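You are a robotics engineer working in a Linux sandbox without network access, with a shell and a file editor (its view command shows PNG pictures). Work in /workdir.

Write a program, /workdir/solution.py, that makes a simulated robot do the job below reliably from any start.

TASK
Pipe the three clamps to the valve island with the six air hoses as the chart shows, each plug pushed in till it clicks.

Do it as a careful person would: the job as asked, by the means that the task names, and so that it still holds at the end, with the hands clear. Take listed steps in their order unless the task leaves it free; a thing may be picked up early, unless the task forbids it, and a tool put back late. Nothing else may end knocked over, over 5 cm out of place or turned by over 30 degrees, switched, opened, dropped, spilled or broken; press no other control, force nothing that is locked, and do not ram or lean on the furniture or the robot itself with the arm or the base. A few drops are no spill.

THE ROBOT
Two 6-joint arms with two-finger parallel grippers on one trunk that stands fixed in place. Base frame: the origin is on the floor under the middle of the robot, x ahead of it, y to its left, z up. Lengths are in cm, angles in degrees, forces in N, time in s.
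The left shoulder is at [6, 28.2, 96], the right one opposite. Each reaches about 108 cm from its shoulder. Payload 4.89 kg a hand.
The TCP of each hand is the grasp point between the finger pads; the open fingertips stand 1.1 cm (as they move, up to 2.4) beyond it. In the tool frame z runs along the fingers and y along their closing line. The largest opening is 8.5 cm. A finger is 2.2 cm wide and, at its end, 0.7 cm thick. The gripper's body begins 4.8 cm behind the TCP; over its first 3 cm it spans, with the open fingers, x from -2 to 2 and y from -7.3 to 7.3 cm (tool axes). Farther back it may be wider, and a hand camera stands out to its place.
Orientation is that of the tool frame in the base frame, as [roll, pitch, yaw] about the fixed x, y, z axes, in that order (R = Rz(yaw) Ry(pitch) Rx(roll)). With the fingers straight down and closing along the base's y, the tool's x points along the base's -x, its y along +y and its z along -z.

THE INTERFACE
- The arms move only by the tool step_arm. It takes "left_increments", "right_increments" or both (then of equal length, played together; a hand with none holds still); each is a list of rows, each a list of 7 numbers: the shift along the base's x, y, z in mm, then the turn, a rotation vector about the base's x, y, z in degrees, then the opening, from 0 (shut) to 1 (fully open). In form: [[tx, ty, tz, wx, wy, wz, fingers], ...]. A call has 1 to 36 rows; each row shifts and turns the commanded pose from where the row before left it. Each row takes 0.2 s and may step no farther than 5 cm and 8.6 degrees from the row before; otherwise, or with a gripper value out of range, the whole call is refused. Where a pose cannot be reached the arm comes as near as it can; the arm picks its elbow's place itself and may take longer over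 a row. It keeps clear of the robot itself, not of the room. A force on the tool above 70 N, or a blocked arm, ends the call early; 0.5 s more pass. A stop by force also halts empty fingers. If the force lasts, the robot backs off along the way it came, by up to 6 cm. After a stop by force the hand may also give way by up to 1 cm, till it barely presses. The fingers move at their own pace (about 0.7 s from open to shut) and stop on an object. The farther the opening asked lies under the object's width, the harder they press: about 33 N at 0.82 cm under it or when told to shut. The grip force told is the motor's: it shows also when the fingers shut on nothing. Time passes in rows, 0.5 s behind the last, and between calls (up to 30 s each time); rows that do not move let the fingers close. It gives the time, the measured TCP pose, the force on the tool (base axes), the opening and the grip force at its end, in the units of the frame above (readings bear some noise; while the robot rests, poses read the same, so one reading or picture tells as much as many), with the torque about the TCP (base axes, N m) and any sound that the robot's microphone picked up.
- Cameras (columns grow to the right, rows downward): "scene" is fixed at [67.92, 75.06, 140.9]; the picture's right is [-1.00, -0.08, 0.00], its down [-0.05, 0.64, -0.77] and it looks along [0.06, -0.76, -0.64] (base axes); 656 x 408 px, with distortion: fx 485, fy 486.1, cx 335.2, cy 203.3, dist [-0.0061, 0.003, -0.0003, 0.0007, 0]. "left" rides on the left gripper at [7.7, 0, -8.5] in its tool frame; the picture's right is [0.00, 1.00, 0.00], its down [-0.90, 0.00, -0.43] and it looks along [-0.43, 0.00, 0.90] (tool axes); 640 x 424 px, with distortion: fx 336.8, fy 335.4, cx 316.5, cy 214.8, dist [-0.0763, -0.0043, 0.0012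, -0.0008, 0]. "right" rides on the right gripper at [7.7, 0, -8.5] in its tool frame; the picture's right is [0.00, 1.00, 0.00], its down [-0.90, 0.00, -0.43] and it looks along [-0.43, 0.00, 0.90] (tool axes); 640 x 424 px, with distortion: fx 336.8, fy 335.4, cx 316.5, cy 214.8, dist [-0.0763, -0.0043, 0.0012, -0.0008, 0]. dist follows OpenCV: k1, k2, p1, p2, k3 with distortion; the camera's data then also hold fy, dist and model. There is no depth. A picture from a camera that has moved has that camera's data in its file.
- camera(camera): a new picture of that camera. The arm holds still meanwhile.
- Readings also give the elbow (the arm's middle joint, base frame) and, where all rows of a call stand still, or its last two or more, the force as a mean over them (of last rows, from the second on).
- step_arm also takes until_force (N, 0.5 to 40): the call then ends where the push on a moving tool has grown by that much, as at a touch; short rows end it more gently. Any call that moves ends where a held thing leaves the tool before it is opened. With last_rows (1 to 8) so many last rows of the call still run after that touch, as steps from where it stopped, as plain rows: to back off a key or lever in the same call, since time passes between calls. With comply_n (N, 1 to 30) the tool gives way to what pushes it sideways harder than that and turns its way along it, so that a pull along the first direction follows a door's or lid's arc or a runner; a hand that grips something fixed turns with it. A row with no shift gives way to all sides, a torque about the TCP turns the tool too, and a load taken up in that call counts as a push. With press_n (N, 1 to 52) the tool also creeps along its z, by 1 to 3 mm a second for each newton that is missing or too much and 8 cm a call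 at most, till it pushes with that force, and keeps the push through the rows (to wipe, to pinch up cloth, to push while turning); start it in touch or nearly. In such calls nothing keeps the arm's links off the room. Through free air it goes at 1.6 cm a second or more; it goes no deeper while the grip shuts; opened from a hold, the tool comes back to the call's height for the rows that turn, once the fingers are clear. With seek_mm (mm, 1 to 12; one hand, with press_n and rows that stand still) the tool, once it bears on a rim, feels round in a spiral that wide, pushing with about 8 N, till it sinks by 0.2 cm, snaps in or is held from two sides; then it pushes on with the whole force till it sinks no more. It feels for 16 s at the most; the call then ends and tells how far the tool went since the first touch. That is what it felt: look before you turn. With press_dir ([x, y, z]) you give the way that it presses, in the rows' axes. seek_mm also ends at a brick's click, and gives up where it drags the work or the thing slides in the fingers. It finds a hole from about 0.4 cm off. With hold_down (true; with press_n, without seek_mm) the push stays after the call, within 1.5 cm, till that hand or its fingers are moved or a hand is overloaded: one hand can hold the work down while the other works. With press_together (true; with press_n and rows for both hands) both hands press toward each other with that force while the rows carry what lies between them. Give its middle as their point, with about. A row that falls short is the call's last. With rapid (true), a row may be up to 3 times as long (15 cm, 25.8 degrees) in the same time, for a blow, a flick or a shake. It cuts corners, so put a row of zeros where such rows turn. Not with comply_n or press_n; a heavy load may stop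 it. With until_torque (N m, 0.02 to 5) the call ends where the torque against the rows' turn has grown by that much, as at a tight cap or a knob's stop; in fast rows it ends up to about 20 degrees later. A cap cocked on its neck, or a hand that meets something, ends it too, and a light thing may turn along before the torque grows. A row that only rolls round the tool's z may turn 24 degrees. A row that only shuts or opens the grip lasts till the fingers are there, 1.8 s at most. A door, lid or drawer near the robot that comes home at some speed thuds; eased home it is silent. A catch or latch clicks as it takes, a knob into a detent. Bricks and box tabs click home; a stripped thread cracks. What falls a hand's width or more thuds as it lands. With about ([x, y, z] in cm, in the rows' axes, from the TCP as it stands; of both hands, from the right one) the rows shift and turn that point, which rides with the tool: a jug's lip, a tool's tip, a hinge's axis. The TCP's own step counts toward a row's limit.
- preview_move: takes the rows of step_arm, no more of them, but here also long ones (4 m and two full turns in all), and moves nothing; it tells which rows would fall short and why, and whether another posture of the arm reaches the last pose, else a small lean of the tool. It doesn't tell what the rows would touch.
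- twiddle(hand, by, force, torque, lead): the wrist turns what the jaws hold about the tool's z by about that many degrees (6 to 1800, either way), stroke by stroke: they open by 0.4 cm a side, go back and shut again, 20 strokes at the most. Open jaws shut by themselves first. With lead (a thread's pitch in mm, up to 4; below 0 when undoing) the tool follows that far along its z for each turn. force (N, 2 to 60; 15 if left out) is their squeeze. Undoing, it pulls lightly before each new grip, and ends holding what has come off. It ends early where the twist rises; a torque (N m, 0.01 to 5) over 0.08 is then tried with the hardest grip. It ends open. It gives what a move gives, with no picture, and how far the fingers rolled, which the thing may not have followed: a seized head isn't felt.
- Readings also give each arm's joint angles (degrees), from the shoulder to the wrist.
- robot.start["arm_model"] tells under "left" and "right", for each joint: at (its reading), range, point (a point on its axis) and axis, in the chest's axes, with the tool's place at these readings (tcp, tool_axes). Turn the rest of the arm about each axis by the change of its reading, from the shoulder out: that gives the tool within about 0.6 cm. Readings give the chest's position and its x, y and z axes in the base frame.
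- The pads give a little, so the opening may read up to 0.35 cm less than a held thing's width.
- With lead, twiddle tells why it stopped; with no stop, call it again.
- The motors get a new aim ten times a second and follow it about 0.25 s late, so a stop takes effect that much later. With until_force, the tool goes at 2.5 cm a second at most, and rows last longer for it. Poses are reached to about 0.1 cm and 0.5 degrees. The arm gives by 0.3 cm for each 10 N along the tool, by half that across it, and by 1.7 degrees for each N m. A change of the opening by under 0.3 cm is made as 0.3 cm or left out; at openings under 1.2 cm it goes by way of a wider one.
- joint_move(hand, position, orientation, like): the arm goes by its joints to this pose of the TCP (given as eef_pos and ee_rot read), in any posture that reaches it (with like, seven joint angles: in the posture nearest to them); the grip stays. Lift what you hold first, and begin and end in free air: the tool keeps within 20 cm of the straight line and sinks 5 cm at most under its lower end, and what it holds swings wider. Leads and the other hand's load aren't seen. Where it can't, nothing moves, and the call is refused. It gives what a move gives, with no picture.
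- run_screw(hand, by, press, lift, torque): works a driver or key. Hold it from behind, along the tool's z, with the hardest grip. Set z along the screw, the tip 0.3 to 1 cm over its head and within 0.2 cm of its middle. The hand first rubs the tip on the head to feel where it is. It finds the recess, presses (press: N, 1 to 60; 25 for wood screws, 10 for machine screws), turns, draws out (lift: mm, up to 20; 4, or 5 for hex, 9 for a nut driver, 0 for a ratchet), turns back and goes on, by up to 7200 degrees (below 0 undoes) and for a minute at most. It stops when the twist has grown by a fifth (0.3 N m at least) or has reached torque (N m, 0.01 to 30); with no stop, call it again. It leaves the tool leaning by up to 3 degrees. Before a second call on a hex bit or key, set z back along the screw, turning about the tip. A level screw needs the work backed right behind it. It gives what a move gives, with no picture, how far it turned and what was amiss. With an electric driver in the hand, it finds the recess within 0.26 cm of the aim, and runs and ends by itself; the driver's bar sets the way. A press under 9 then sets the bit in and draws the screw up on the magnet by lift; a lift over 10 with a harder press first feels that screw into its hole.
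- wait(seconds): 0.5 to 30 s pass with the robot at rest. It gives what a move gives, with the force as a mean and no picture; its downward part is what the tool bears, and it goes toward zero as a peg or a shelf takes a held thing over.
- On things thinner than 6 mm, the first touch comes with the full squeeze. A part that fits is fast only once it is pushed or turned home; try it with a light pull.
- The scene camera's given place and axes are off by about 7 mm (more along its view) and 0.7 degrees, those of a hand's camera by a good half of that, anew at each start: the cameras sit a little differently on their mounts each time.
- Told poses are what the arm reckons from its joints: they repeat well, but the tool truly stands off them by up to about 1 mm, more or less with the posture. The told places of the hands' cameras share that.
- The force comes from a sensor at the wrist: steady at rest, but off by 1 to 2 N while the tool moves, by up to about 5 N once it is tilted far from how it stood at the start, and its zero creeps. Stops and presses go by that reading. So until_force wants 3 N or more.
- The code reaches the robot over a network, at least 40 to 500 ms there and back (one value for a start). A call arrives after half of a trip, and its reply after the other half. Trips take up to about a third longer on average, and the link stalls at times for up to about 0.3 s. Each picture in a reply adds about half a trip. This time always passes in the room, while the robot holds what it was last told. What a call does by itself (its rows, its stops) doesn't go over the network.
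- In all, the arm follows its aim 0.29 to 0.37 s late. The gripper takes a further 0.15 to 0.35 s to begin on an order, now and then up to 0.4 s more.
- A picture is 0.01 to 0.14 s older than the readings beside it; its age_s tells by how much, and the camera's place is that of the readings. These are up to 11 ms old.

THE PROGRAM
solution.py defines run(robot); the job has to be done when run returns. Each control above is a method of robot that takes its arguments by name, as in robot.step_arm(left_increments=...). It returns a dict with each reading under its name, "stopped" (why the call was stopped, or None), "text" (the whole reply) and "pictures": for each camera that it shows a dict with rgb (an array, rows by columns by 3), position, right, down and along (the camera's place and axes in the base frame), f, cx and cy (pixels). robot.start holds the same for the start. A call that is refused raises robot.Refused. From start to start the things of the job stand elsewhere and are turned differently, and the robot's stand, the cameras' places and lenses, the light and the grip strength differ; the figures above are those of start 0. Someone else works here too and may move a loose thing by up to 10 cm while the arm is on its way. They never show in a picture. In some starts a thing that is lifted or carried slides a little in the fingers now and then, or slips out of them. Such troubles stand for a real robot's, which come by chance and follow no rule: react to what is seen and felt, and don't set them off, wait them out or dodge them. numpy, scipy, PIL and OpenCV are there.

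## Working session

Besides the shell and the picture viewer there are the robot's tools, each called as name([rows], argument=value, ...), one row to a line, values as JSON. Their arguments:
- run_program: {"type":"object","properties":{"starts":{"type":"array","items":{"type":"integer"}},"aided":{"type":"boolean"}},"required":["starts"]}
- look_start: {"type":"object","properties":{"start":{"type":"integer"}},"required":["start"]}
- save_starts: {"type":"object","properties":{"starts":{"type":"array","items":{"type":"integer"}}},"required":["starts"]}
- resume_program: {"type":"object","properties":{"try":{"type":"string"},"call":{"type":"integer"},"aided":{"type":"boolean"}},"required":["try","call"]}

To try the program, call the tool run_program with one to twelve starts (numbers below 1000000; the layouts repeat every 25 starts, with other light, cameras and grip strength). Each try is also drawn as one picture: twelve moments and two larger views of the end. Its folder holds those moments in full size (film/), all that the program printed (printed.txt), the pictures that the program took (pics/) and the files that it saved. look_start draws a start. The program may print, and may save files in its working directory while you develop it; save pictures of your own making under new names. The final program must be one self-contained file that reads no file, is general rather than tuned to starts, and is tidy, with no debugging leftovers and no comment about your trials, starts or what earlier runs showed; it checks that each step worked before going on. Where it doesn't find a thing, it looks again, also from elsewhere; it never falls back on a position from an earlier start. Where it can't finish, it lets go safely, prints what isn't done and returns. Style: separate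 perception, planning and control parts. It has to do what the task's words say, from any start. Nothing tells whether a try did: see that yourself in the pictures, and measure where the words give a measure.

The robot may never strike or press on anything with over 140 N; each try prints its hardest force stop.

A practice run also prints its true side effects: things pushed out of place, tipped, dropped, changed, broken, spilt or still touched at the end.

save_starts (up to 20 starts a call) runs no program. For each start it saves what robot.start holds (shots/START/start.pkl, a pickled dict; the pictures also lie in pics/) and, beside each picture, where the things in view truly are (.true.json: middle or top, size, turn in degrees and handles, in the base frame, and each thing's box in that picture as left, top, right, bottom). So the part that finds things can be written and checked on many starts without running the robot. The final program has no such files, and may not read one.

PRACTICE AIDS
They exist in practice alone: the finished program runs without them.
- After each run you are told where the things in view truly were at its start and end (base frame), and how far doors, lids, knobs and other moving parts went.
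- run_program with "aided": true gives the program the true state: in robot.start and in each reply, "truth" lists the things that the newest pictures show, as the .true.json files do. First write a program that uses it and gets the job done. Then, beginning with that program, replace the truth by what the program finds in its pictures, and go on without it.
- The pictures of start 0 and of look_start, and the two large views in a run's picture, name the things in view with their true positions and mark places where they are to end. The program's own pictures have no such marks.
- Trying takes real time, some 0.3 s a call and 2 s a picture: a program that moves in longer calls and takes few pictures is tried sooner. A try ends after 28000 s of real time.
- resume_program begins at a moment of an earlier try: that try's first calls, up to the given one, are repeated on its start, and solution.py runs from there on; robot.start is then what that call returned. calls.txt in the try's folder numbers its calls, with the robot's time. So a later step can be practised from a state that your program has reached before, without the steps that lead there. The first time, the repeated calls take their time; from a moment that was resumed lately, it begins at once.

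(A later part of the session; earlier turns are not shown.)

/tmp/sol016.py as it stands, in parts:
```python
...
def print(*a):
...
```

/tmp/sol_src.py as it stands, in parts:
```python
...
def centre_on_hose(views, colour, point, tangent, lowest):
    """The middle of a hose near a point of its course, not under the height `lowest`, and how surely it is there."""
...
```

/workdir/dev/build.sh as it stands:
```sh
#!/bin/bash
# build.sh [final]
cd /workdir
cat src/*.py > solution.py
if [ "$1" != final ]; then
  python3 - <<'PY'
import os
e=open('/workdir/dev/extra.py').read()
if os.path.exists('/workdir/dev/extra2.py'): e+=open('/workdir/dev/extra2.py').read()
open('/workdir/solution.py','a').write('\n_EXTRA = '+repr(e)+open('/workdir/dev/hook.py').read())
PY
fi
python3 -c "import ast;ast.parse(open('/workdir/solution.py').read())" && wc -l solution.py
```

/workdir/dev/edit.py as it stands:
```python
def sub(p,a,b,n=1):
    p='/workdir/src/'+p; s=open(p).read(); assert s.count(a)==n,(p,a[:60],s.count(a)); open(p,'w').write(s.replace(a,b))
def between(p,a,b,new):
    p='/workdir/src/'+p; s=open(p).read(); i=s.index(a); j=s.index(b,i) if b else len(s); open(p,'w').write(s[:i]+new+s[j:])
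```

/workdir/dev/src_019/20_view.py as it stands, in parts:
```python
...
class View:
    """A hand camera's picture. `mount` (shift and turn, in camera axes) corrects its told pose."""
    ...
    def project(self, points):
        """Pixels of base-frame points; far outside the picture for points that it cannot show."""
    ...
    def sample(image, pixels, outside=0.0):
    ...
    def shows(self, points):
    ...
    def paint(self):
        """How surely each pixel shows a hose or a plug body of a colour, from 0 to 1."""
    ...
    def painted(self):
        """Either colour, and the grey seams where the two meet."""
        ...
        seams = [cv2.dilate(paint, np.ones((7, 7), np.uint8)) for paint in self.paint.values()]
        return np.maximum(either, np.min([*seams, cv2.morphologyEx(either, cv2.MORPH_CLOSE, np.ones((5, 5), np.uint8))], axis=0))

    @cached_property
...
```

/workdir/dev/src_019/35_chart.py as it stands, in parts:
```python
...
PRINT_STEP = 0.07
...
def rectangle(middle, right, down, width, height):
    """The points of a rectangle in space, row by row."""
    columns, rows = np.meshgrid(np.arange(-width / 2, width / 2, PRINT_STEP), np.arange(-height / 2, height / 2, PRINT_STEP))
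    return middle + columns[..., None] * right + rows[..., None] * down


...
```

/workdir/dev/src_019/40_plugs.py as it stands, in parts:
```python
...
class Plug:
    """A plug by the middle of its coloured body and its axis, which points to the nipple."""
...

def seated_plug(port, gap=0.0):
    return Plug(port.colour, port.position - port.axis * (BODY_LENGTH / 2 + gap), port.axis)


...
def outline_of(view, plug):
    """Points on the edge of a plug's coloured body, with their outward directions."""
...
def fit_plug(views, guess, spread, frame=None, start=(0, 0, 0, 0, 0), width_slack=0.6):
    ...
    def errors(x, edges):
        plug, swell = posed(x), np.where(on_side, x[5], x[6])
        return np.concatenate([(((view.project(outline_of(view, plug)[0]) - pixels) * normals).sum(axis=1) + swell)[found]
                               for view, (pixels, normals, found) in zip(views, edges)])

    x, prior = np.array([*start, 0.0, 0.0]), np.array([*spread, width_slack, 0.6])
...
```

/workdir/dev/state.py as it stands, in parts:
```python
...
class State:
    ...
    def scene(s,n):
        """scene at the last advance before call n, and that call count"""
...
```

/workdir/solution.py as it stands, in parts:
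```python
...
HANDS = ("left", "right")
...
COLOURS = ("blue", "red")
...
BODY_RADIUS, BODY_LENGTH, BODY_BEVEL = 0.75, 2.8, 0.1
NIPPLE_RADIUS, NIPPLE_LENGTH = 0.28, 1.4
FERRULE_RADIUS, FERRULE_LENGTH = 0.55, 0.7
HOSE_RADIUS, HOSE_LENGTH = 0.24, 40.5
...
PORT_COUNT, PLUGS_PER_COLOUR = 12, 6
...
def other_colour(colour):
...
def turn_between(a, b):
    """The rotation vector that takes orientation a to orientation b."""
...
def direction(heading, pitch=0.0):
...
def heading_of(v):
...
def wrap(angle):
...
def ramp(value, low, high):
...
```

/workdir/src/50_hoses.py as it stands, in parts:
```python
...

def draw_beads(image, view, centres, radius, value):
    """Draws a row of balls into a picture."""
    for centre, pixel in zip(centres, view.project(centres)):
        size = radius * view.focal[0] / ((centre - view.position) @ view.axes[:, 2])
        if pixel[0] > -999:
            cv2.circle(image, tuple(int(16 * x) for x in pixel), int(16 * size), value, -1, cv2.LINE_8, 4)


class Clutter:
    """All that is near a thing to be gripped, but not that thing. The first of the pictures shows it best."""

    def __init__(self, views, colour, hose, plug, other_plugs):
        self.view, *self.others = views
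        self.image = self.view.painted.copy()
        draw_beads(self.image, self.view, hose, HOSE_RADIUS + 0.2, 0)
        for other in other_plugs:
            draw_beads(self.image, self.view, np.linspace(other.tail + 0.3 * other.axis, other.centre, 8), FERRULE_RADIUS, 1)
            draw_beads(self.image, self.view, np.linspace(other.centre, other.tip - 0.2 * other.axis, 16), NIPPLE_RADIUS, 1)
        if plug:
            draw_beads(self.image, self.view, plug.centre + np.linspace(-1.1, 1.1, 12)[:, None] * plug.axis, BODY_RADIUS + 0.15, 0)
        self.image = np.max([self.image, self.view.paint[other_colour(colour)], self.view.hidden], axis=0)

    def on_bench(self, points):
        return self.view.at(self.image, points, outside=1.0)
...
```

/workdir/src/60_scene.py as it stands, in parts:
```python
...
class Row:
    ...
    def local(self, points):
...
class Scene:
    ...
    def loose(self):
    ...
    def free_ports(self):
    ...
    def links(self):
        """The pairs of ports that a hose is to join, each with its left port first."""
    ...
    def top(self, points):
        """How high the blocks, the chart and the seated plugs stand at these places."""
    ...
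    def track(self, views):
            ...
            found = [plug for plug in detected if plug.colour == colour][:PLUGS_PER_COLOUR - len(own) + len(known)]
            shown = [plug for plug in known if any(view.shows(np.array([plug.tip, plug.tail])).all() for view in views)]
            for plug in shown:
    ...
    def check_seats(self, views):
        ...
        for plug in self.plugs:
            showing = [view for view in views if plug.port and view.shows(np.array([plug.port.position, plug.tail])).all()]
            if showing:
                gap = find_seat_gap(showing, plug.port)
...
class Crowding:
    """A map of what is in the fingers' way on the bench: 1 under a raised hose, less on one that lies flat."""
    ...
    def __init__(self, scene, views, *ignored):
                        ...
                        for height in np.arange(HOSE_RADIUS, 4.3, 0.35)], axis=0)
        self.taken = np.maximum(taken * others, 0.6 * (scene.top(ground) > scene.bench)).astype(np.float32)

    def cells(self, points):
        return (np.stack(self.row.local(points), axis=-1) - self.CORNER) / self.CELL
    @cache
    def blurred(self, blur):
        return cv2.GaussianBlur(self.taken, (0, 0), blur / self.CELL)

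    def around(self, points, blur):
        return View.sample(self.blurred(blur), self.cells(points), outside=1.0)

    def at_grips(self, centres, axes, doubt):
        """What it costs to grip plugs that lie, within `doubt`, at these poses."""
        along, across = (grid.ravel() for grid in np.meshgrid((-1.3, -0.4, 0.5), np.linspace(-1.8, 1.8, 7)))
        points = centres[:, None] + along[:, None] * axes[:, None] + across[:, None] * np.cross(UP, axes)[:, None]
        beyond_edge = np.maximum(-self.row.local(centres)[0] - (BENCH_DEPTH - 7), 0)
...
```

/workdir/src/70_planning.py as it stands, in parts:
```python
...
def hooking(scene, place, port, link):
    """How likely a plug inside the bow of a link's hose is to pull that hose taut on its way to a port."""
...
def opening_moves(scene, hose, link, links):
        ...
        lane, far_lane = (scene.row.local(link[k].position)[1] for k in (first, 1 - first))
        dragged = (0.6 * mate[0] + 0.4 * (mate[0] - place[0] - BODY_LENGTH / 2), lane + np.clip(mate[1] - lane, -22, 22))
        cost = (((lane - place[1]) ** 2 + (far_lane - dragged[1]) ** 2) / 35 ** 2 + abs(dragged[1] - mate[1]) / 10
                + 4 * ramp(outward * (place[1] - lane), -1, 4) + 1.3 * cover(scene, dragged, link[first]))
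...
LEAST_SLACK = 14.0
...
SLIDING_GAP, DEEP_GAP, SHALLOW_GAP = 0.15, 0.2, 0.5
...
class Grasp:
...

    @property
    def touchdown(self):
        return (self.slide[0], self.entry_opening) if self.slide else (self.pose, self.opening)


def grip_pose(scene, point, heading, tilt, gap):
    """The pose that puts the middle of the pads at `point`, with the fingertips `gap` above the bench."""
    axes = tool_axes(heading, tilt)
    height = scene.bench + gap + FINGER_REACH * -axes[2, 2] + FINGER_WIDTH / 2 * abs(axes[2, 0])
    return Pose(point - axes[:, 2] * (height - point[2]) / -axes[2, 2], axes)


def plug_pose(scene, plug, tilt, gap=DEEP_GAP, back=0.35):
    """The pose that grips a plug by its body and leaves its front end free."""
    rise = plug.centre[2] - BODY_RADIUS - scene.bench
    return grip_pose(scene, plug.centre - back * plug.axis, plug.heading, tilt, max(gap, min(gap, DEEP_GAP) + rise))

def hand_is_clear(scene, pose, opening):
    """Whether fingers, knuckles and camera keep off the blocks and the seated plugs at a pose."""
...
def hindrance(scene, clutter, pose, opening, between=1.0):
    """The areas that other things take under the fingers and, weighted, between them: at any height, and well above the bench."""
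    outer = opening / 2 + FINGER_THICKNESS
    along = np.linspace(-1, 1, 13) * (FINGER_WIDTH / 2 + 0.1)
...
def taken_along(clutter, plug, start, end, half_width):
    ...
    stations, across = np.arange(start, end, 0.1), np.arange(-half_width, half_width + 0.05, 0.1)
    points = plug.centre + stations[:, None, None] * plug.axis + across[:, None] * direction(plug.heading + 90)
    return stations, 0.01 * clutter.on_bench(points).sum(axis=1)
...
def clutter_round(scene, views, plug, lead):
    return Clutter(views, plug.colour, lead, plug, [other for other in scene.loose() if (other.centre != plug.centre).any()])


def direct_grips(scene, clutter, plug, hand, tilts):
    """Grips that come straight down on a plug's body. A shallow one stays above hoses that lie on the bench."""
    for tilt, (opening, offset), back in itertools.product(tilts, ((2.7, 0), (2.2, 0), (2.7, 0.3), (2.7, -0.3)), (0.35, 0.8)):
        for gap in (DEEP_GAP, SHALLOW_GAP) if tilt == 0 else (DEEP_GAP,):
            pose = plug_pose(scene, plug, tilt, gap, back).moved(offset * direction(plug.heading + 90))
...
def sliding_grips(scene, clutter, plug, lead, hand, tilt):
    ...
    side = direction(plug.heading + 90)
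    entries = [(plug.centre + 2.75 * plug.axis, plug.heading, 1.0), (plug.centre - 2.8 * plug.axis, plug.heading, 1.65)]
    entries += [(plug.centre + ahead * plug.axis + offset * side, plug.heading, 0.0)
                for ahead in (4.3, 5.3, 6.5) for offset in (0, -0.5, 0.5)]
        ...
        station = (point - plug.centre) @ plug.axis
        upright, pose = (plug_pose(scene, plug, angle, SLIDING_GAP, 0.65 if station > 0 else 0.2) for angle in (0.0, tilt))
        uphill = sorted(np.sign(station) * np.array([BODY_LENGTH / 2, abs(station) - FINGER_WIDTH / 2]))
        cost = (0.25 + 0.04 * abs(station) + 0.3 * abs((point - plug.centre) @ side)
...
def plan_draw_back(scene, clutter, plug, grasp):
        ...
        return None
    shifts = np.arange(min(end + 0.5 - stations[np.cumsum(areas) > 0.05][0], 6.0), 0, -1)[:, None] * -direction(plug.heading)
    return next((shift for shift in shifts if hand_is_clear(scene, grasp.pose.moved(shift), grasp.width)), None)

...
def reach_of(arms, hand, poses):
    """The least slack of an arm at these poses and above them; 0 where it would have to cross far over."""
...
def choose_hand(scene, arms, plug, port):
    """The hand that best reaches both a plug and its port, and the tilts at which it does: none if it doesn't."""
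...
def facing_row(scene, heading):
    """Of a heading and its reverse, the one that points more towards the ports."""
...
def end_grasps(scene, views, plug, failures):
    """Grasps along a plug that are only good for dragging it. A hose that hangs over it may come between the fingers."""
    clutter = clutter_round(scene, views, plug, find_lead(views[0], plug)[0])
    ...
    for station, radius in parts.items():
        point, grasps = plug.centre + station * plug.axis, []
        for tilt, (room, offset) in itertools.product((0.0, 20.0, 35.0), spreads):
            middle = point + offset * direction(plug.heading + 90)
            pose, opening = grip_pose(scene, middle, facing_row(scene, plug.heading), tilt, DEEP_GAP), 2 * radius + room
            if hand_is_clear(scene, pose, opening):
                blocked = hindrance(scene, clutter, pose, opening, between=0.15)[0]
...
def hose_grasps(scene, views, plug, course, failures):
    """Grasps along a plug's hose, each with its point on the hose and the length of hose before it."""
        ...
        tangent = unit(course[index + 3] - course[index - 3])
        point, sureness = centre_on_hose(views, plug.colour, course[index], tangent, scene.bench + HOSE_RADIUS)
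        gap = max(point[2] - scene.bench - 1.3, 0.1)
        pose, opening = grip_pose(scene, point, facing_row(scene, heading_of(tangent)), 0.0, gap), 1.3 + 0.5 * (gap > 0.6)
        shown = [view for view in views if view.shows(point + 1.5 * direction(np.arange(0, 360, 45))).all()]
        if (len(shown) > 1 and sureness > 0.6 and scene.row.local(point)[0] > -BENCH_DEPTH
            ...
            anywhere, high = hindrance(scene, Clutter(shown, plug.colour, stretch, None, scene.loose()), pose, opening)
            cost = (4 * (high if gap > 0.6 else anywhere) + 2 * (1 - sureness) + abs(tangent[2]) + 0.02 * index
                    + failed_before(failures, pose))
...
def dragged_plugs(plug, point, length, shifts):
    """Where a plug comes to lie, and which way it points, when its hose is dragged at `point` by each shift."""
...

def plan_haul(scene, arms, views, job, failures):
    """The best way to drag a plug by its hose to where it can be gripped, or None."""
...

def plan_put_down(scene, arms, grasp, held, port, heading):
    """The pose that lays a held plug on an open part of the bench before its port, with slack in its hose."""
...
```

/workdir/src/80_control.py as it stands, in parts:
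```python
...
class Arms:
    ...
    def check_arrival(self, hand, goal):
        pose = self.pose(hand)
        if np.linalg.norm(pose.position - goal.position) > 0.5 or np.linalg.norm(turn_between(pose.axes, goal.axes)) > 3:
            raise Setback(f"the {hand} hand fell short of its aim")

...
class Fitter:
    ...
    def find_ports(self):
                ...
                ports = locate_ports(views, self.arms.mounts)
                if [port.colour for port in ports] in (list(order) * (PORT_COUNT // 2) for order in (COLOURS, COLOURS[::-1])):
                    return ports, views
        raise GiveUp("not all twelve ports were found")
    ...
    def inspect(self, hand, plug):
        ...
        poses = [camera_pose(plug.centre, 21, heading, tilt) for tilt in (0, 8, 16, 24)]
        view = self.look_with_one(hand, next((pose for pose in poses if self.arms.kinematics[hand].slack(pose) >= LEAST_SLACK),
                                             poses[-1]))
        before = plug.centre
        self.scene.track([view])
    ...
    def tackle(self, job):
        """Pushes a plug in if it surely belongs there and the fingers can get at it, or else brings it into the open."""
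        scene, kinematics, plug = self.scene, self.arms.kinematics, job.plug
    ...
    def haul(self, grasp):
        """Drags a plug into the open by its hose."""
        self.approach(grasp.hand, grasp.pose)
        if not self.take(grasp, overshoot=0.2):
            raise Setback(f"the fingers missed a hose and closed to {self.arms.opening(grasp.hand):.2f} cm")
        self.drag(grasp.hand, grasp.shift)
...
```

```bash
cd /workdir/dev && python3 - <<'E'
from edit import *
sub('20_view.py','''        return np.maximum(either, np.min([*seams, cv2.morphologyEx(either, cv2.MORPH_CLOSE, np.ones((5, 5), np.uint8))], axis=0))
''','''        closed = cv2.morphologyEx(either, cv2.MORPH_CLOSE, np.ones((5, 5), np.uint8))
        return np.maximum(either, np.min([*seams, closed], axis=0))
''')
sub('35_chart.py',"np.meshgrid(np.arange(-width / 2, width / 2, PRINT_STEP), np.arange(-height / 2, height / 2, PRINT_STEP))",
    "np.meshgrid(*(np.arange(-size / 2, size / 2, PRINT_STEP) for size in (width, height)))")
sub('40_plugs.py','''        return np.concatenate([(((view.project(outline_of(view, plug)[0]) - pixels) * normals).sum(axis=1) + swell)[found]
                               for view, (pixels, normals, found) in zip(views, edges)])
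''','''        misses = [(((view.project(outline_of(view, plug)[0]) - pixels) * normals).sum(axis=1) + swell)[found]
                  for view, (pixels, normals, found) in zip(views, edges)]
        return np.concatenate(misses)
''')
between('50_hoses.py','def draw_beads(','    def on_bench(','''def draw_beads(image, view, centres, radius, value):
    """Draws a row of balls into a picture."""
    for centre, pixel in zip(centres, view.project(centres)):
        size = radius * view.focal[0] / ((centre - view.position) @ view.axes[:, 2])
        if pixel[0] > -999:
            cv2.circle(image, tuple(int(16 * x) for x in pixel), int(16 * size), value, -1, cv2.LINE_8, 4)


class Clutter:
    """All that is near a thing to be gripped, but not that thing. The first of the pictures shows it best."""

    def __init__(self, views, colour, hose, plug, other_plugs):
        self.view, *self.others = views
        image = self.view.painted.copy()
        draw_beads(image, self.view, hose, HOSE_RADIUS + 0.2, 0)
        for other in other_plugs:
            draw_beads(image, self.view, other.along(np.linspace(-1.8, 0, 8)), FERRULE_RADIUS, 1)
            draw_beads(image, self.view, other.along(np.linspace(0, 2.6, 16)), NIPPLE_RADIUS, 1)
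        if plug:
            draw_beads(image, self.view, plug.along(np.linspace(-1.1, 1.1, 12)), BODY_RADIUS + 0.15, 0)
        self.image = np.max([image, self.view.paint[other_colour(colour)], self.view.hidden], axis=0)

''')
between('40_plugs.py','    @property\n    def tip(','def seated_plug(','''    @property
    def tip(self):
        return self.along(BODY_LENGTH / 2 + NIPPLE_LENGTH)

    @property
    def tail(self):
        return self.along(-BODY_LENGTH / 2 - FERRULE_LENGTH)

    def along(self, stations):
        """The points on the axis that lie this far ahead of the middle."""
        return self.centre + np.multiply.outer(stations, self.axis)


''')
f='60_scene.py'
sub(f,'''            showing = [view for view in views if plug.port and view.shows(np.array([plug.port.position, plug.tail])).all()]
''','''            showing = [view for view in views if plug.port and view.shows([plug.port.position, plug.tail]).all()]
''')
sub(f,"view.shows(np.array([plug.tip, plug.tail])).all()","view.shows([plug.tip, plug.tail]).all()")
between(f,'    @cache\n    def blurred','    def at_grips(','''    def around(self, points, blur):
        """The crowding at these places, averaged over about `blur` around each."""
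        if blur not in self.blurred:
            self.blurred[blur] = cv2.GaussianBlur(self.taken, (0, 0), blur / self.CELL)
        return View.sample(self.blurred[blur], self.cells(points), outside=1.0)

''')
sub(f,"(scene.top(ground) > scene.bench)).astype(np.float32)\n","(scene.top(ground) > scene.bench)).astype(np.float32)\n        self.blurred = {}\n")
f='70_planning.py'
sub(f,'''        dragged = (0.6 * mate[0] + 0.4 * (mate[0] - place[0] - BODY_LENGTH / 2), lane + np.clip(mate[1] - lane, -22, 22))
''','''        dragged = (mate[0] - 0.4 * (place[0] + BODY_LENGTH / 2), lane + np.clip(mate[1] - lane, -22, 22))
''')
sub(f,'''    """The areas that other things take under the fingers and, weighted, between them: at any height, and well above the bench."""
''','''    """The areas under the fingers that other things take: at any height, and well above the bench.

    What lies between the fingers counts with the weight `between`.
    """
''')
sub(f,'''    return Clutter(views, plug.colour, lead, plug, [other for other in scene.loose() if (other.centre != plug.centre).any()])
''','''    others = [other for other in scene.loose() if (other.centre != plug.centre).any()]
    return Clutter(views, plug.colour, lead, plug, others)
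''')
sub(f,'''    for tilt, (opening, offset), back in itertools.product(tilts, ((2.7, 0), (2.2, 0), (2.7, 0.3), (2.7, -0.3)), (0.35, 0.8)):
''','''    spreads = ((2.7, 0), (2.2, 0), (2.7, 0.3), (2.7, -0.3))
    for tilt, (opening, offset), back in itertools.product(tilts, spreads, (0.35, 0.8)):
''')
sub(f,'''        upright, pose = (plug_pose(scene, plug, angle, SLIDING_GAP, 0.65 if station > 0 else 0.2) for angle in (0.0, tilt))
''','''        back = 0.65 if station > 0 else 0.2  # the plug gives way a little to the sliding fingers
        upright, pose = (plug_pose(scene, plug, angle, SLIDING_GAP, back) for angle in (0.0, tilt))
''')
sub(f,'''    shifts = np.arange(min(end + 0.5 - stations[np.cumsum(areas) > 0.05][0], 6.0), 0, -1)[:, None] * -direction(plug.heading)
''','''    distance = min(end + 0.5 - stations[np.cumsum(areas) > 0.05][0], 6.0)
    shifts = np.arange(distance, 0, -1)[:, None] * -direction(plug.heading)
''')
sub(f,"entries = [(plug.centre + 2.75 * plug.axis, plug.heading, 1.0), (plug.centre - 2.8 * plug.axis, plug.heading, 1.65)]","entries = [(plug.along(2.75), plug.heading, 1.0), (plug.along(-2.8), plug.heading, 1.65)]")
sub(f,"[(plug.centre + ahead * plug.axis + offset * side,","[(plug.along(ahead) + offset * side,")
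sub(f,"grip_pose(scene, plug.centre - back * plug.axis,","grip_pose(scene, plug.along(-back),")
sub(f,"points = plug.centre + stations[:, None, None] * plug.axis + across","points = plug.along(stations)[:, None] + across")
sub(f,"point, grasps = plug.centre + station * plug.axis, []","point, grasps = plug.along(station), []")
sub(f,'''            middle = point + offset * direction(plug.heading + 90)
            pose, opening = grip_pose(scene, middle, facing_row(scene, plug.heading), tilt, DEEP_GAP), 2 * radius + room
''','''            middle, opening = point + offset * direction(plug.heading + 90), 2 * radius + room
            pose = grip_pose(scene, middle, facing_row(scene, plug.heading), tilt, DEEP_GAP)
''')
sub(f,'''        pose, opening = grip_pose(scene, point, facing_row(scene, heading_of(tangent)), 0.0, gap), 1.3 + 0.5 * (gap > 0.6)
''','''        in_air = gap > 0.6
        pose = grip_pose(scene, point, facing_row(scene, heading_of(tangent)), 0.0, gap)
        opening = 1.8 if in_air else 1.3
''')
sub(f,"(high if gap > 0.6 else anywhere)","(high if in_air else anywhere)")
between(f,'def plan_haul(','def plan_put_down(','''def haul_options(scene, views, job, failures):
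    """The ways to drag a plug elsewhere, each with its cost, its grasp, its shift and where it leaves the plug."""
    plug = job.plug
    mate = next(other for other in job.hose.plugs if other is not plug)
    course = scene.course(views, plug, mate)
    movable = course[:max(len(course) - 12, 12)] if mate.port else course
    crowding = Crowding(scene, views, np.array([plug.tip, *movable]))
    shifts = np.array([distance * direction(scene.row.heading + 180 + angle)
                       for distance in (5, 7, 9, 12, 15) for angle in range(-105, 106, 15)])
    shares = np.linspace(0.1, 1, 14)[:, None, None]
    fitted = [link for link in scene.links() if not set(link) & set(scene.free_ports())]
    on_plug = end_grasps(scene, views, plug, failures) if plug.score else ()
    for grasp, point, length in (*on_plug, *hose_grasps(scene, views, plug, course, failures)):
        centres, axes = dragged_plugs(plug, point, length, shifts)
        moves = centres - plug.centre
        costs = (grasp.cost + 0.6 * crowding.at_grips(centres, axes, min(0.5 + 0.25 * (length // 2), 1.75))
                 + 5 * crowding.around(point + shares * shifts, 0.75).max(axis=0)
                 + crowding.around(plug.centre + shares[4:] * moves, 0.75).max(axis=0)
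                 + 3 * ramp(-np.linalg.norm(moves, axis=1), -6, 0) + 0.015 * np.linalg.norm(shifts, axis=1)
                 + ramp(abs(wrap(heading_of(axes) - scene.row.heading)), 50, 130)
                 + sum(2 * hooking(scene, scene.row.local(centres), job.port, link) for link in fitted))
        if mate.port:
            costs[np.linalg.norm(point + shifts - mate.tail, axis=1) > HOSE_LENGTH - length - 2] = np.inf
        yield from ((cost, grasp, shift, Plug(plug.colour, centre, axis))
                    for cost, shift, centre, axis in zip(costs, shifts, centres, axes) if cost < 12)


def plan_haul(scene, arms, views, job, failures):
    """The best way to drag a plug, by its hose or one of its ends, to where it can be gripped; or None."""
    best = None
    for cost, grasp, shift, moved in sorted(haul_options(scene, views, job, failures), key=lambda option: option[0]):
        if best and cost >= best.cost:
            break
        poses = [grasp.pose.moved(share * shift) for share in (0, 0.5, 1)]
        if not all(hand_is_clear(scene, pose, grasp.opening) for pose in poses):
            continue
        slack, hand = max((reach_of(arms, hand, poses[::2]), hand) for hand in HANDS)
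        if slack >= LEAST_SLACK:
            if not choose_hand(scene, arms, moved, job.port)[1]:
                cost += 1 + 0.03 * abs((moved.centre - job.port.position) @ scene.row.across)
            if best is None or cost < best.cost:
                best = replace(grasp, hand=hand, cost=cost, shift=shift)
    return best


''')
f='80_control.py'
sub(f,'''        if np.linalg.norm(pose.position - goal.position) > 0.5 or np.linalg.norm(turn_between(pose.axes, goal.axes)) > 3:
''','''        shift, rotation = goal.position - pose.position, turn_between(pose.axes, goal.axes)
        if np.linalg.norm(shift) > 0.5 or np.linalg.norm(rotation) > 3:
''')
sub(f,'''                if [port.colour for port in ports] in (list(order) * (PORT_COUNT // 2) for order in (COLOURS, COLOURS[::-1])):
''','''                if len(ports) == PORT_COUNT and all(a.colour != b.colour for a, b in itertools.pairwise(ports)):
''')
sub(f,'''        view = self.look_with_one(hand, next((pose for pose in poses if self.arms.kinematics[hand].slack(pose) >= LEAST_SLACK),
                                             poses[-1]))
''','''        reached = (pose for pose in poses if self.arms.kinematics[hand].slack(pose) >= LEAST_SLACK)
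        view = self.look_with_one(hand, next(reached, poses[-1]))
''')
sub(f,'''"""Pushes a plug in if it surely belongs there and the fingers can get at it, or else brings it into the open."""''','''"""Pushes a plug in if its port is certain and the fingers can get at it, or else brings it into the open."""''')
sub(f,'''"""Drags a plug into the open by its hose."""''','''"""Drags a plug into the open by its hose or by one of its ends."""''')
sub(f,'''f"the fingers missed a hose and closed to {self.arms.opening(grasp.hand):.2f} cm"''','''f"the fingers missed a hose or its plug and closed to {self.arms.opening(grasp.hand):.2f} cm"''')
E
cd ..; awk 'length>120{print FILENAME":"FNR": "length}' src/*.py; dev/build.sh; cd dev; python3 t12.py 019_start116:241,53,61,212 019_start109:175,148,259 019_start108:146
cat > unused.py <<'E'
import ast,re,sys
s=open('/workdir/solution.py').read().split('\n_EXTRA =')[0]; t=ast.parse(s)
names=set()
for n in ast.walk(t):
    if isinstance(n,(ast.FunctionDef,ast.ClassDef)): names.add(n.name)
    if isinstance(n,ast.Name) and isinstance(n.ctx,ast.Store): names.add(n.id)
    if isinstance(n,ast.Attribute) and isinstance(n.ctx,ast.Store): names.add(n.attr)
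    if isinstance(n,ast.alias): names.add(n.asname or n.name)
print('once:',[n for n in names if len(re.findall(r'\b%s\b'%n,s))<2])
for f in ast.walk(t):
    if isinstance(f,ast.FunctionDef):
        loads={n.id for n in ast.walk(f) if isinstance(n,ast.Name) and isinstance(n.ctx,ast.Load)}
        st={n.id for n in ast.walk(f) if isinstance(n,ast.Name) and isinstance(n.ctx,ast.Store)}|{a.arg for a in f.args.args}
        u=st-loads-{'_','self'}
        if u: print(f.name,u)
E
python3 unused.py
```

```text
src/70_planning.py:360: 124
src/70_planning.py:376: 121
2033 solution.py
019_start116 241 (-4.7, -0.2) haul (np.float64(1.82), array([-6.4, -1.8]), array([ 0.01, -7.  ]), 2.4, 1.5) grip None [15.0, 0.0, 25.0] 1.8s
019_start116 53 (-5.4, 13.7) haul (np.float64(0.46), array([-13. ,   7.8]), array([-8.7 ,  2.32]), 1.3, 0.48) grip (np.float64(1.15), 0) [15.0, 25.0] 5.6s
019_start116 61 (-5.4, 13.7) haul (np.float64(0.42), array([-10.5,   9.7]), array([-7.  , -0.01]), 1.3, 0.48) grip (np.float64(0.77), 0) [15.0, 25.0] 5.5s
019_start116 212 (-5.7, -14.5) haul (np.float64(1.15), array([-22. , -15.8]), array([-9.  , -0.01]), 1.3, 0.48) grip (np.float64(0.95), 2) [15.0, 0.0, 25.0] 1.8s
019_start109 175 (-4.1, -27.5) haul (np.float64(1.63), array([ -6.2, -26.1]), array([-3.5 ,  6.06]), 2.0, 1.1) grip None [15.0, 0.0, 25.0] 2.7s
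019_start109 148 (2.9, -32.6) haul (np.float64(0.57), array([ -3.4, -31.8]), array([-7.,  0.]), 1.3, 0.48) grip None [15.0, 0.0, 25.0] 2.1s
019_start109 259 (-5.1, -27.6) haul (np.float64(1.45), array([ -7.1, -26.3]), array([-6.76, -1.81]), 2.0, 1.1) grip (np.float64(6.57), 0) [15.0, 0.0, 25.0] 1.8s
019_start108 146 (-11.7, 21.5) haul (np.float64(1.72), array([-14. ,  16.6]), array([-12.99,   7.5 ]), 1.3, 0.48) grip (np.float64(1.09), 2) [15.0, 0.0, 25.0] 3.5s
once: ['run']
```

```bash
cd /workdir; sed -n '360p;376p' src/70_planning.py; cd dev; python3 - <<'E'
from edit import *
f='70_planning.py'
sub(f,'"""Grasps along a plug that are only good for dragging it. A hose that hangs over it may come between the fingers."""','"""Grasps along a plug that are only good for dragging it. A hose above it may come between the fingers."""')
sub(f,'''        point, sureness = centre_on_hose(views, plug.colour, course[index], tangent, scene.bench + HOSE_RADIUS)''','''        point, sureness = centre_on_hose(views, plug.colour, course[index], tangent, scene.bench + HOSE_RADIUS)''')
E
cd ..; awk 'length>120{print FILENAME":"FNR": "$0}' src/*.py; dev/build.sh
```

```text
    """Two legs that free a carried plug of a hose hooked behind it: ease off and turn, then go on with the nose leading."""
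    """Grasps along a plug that are only good for dragging it. A hose that hangs over it may come between the fingers."""
src/70_planning.py:360:     """Two legs that free a carried plug of a hose hooked behind it: ease off and turn, then go on with the nose leading."""
2033 solution.py
```

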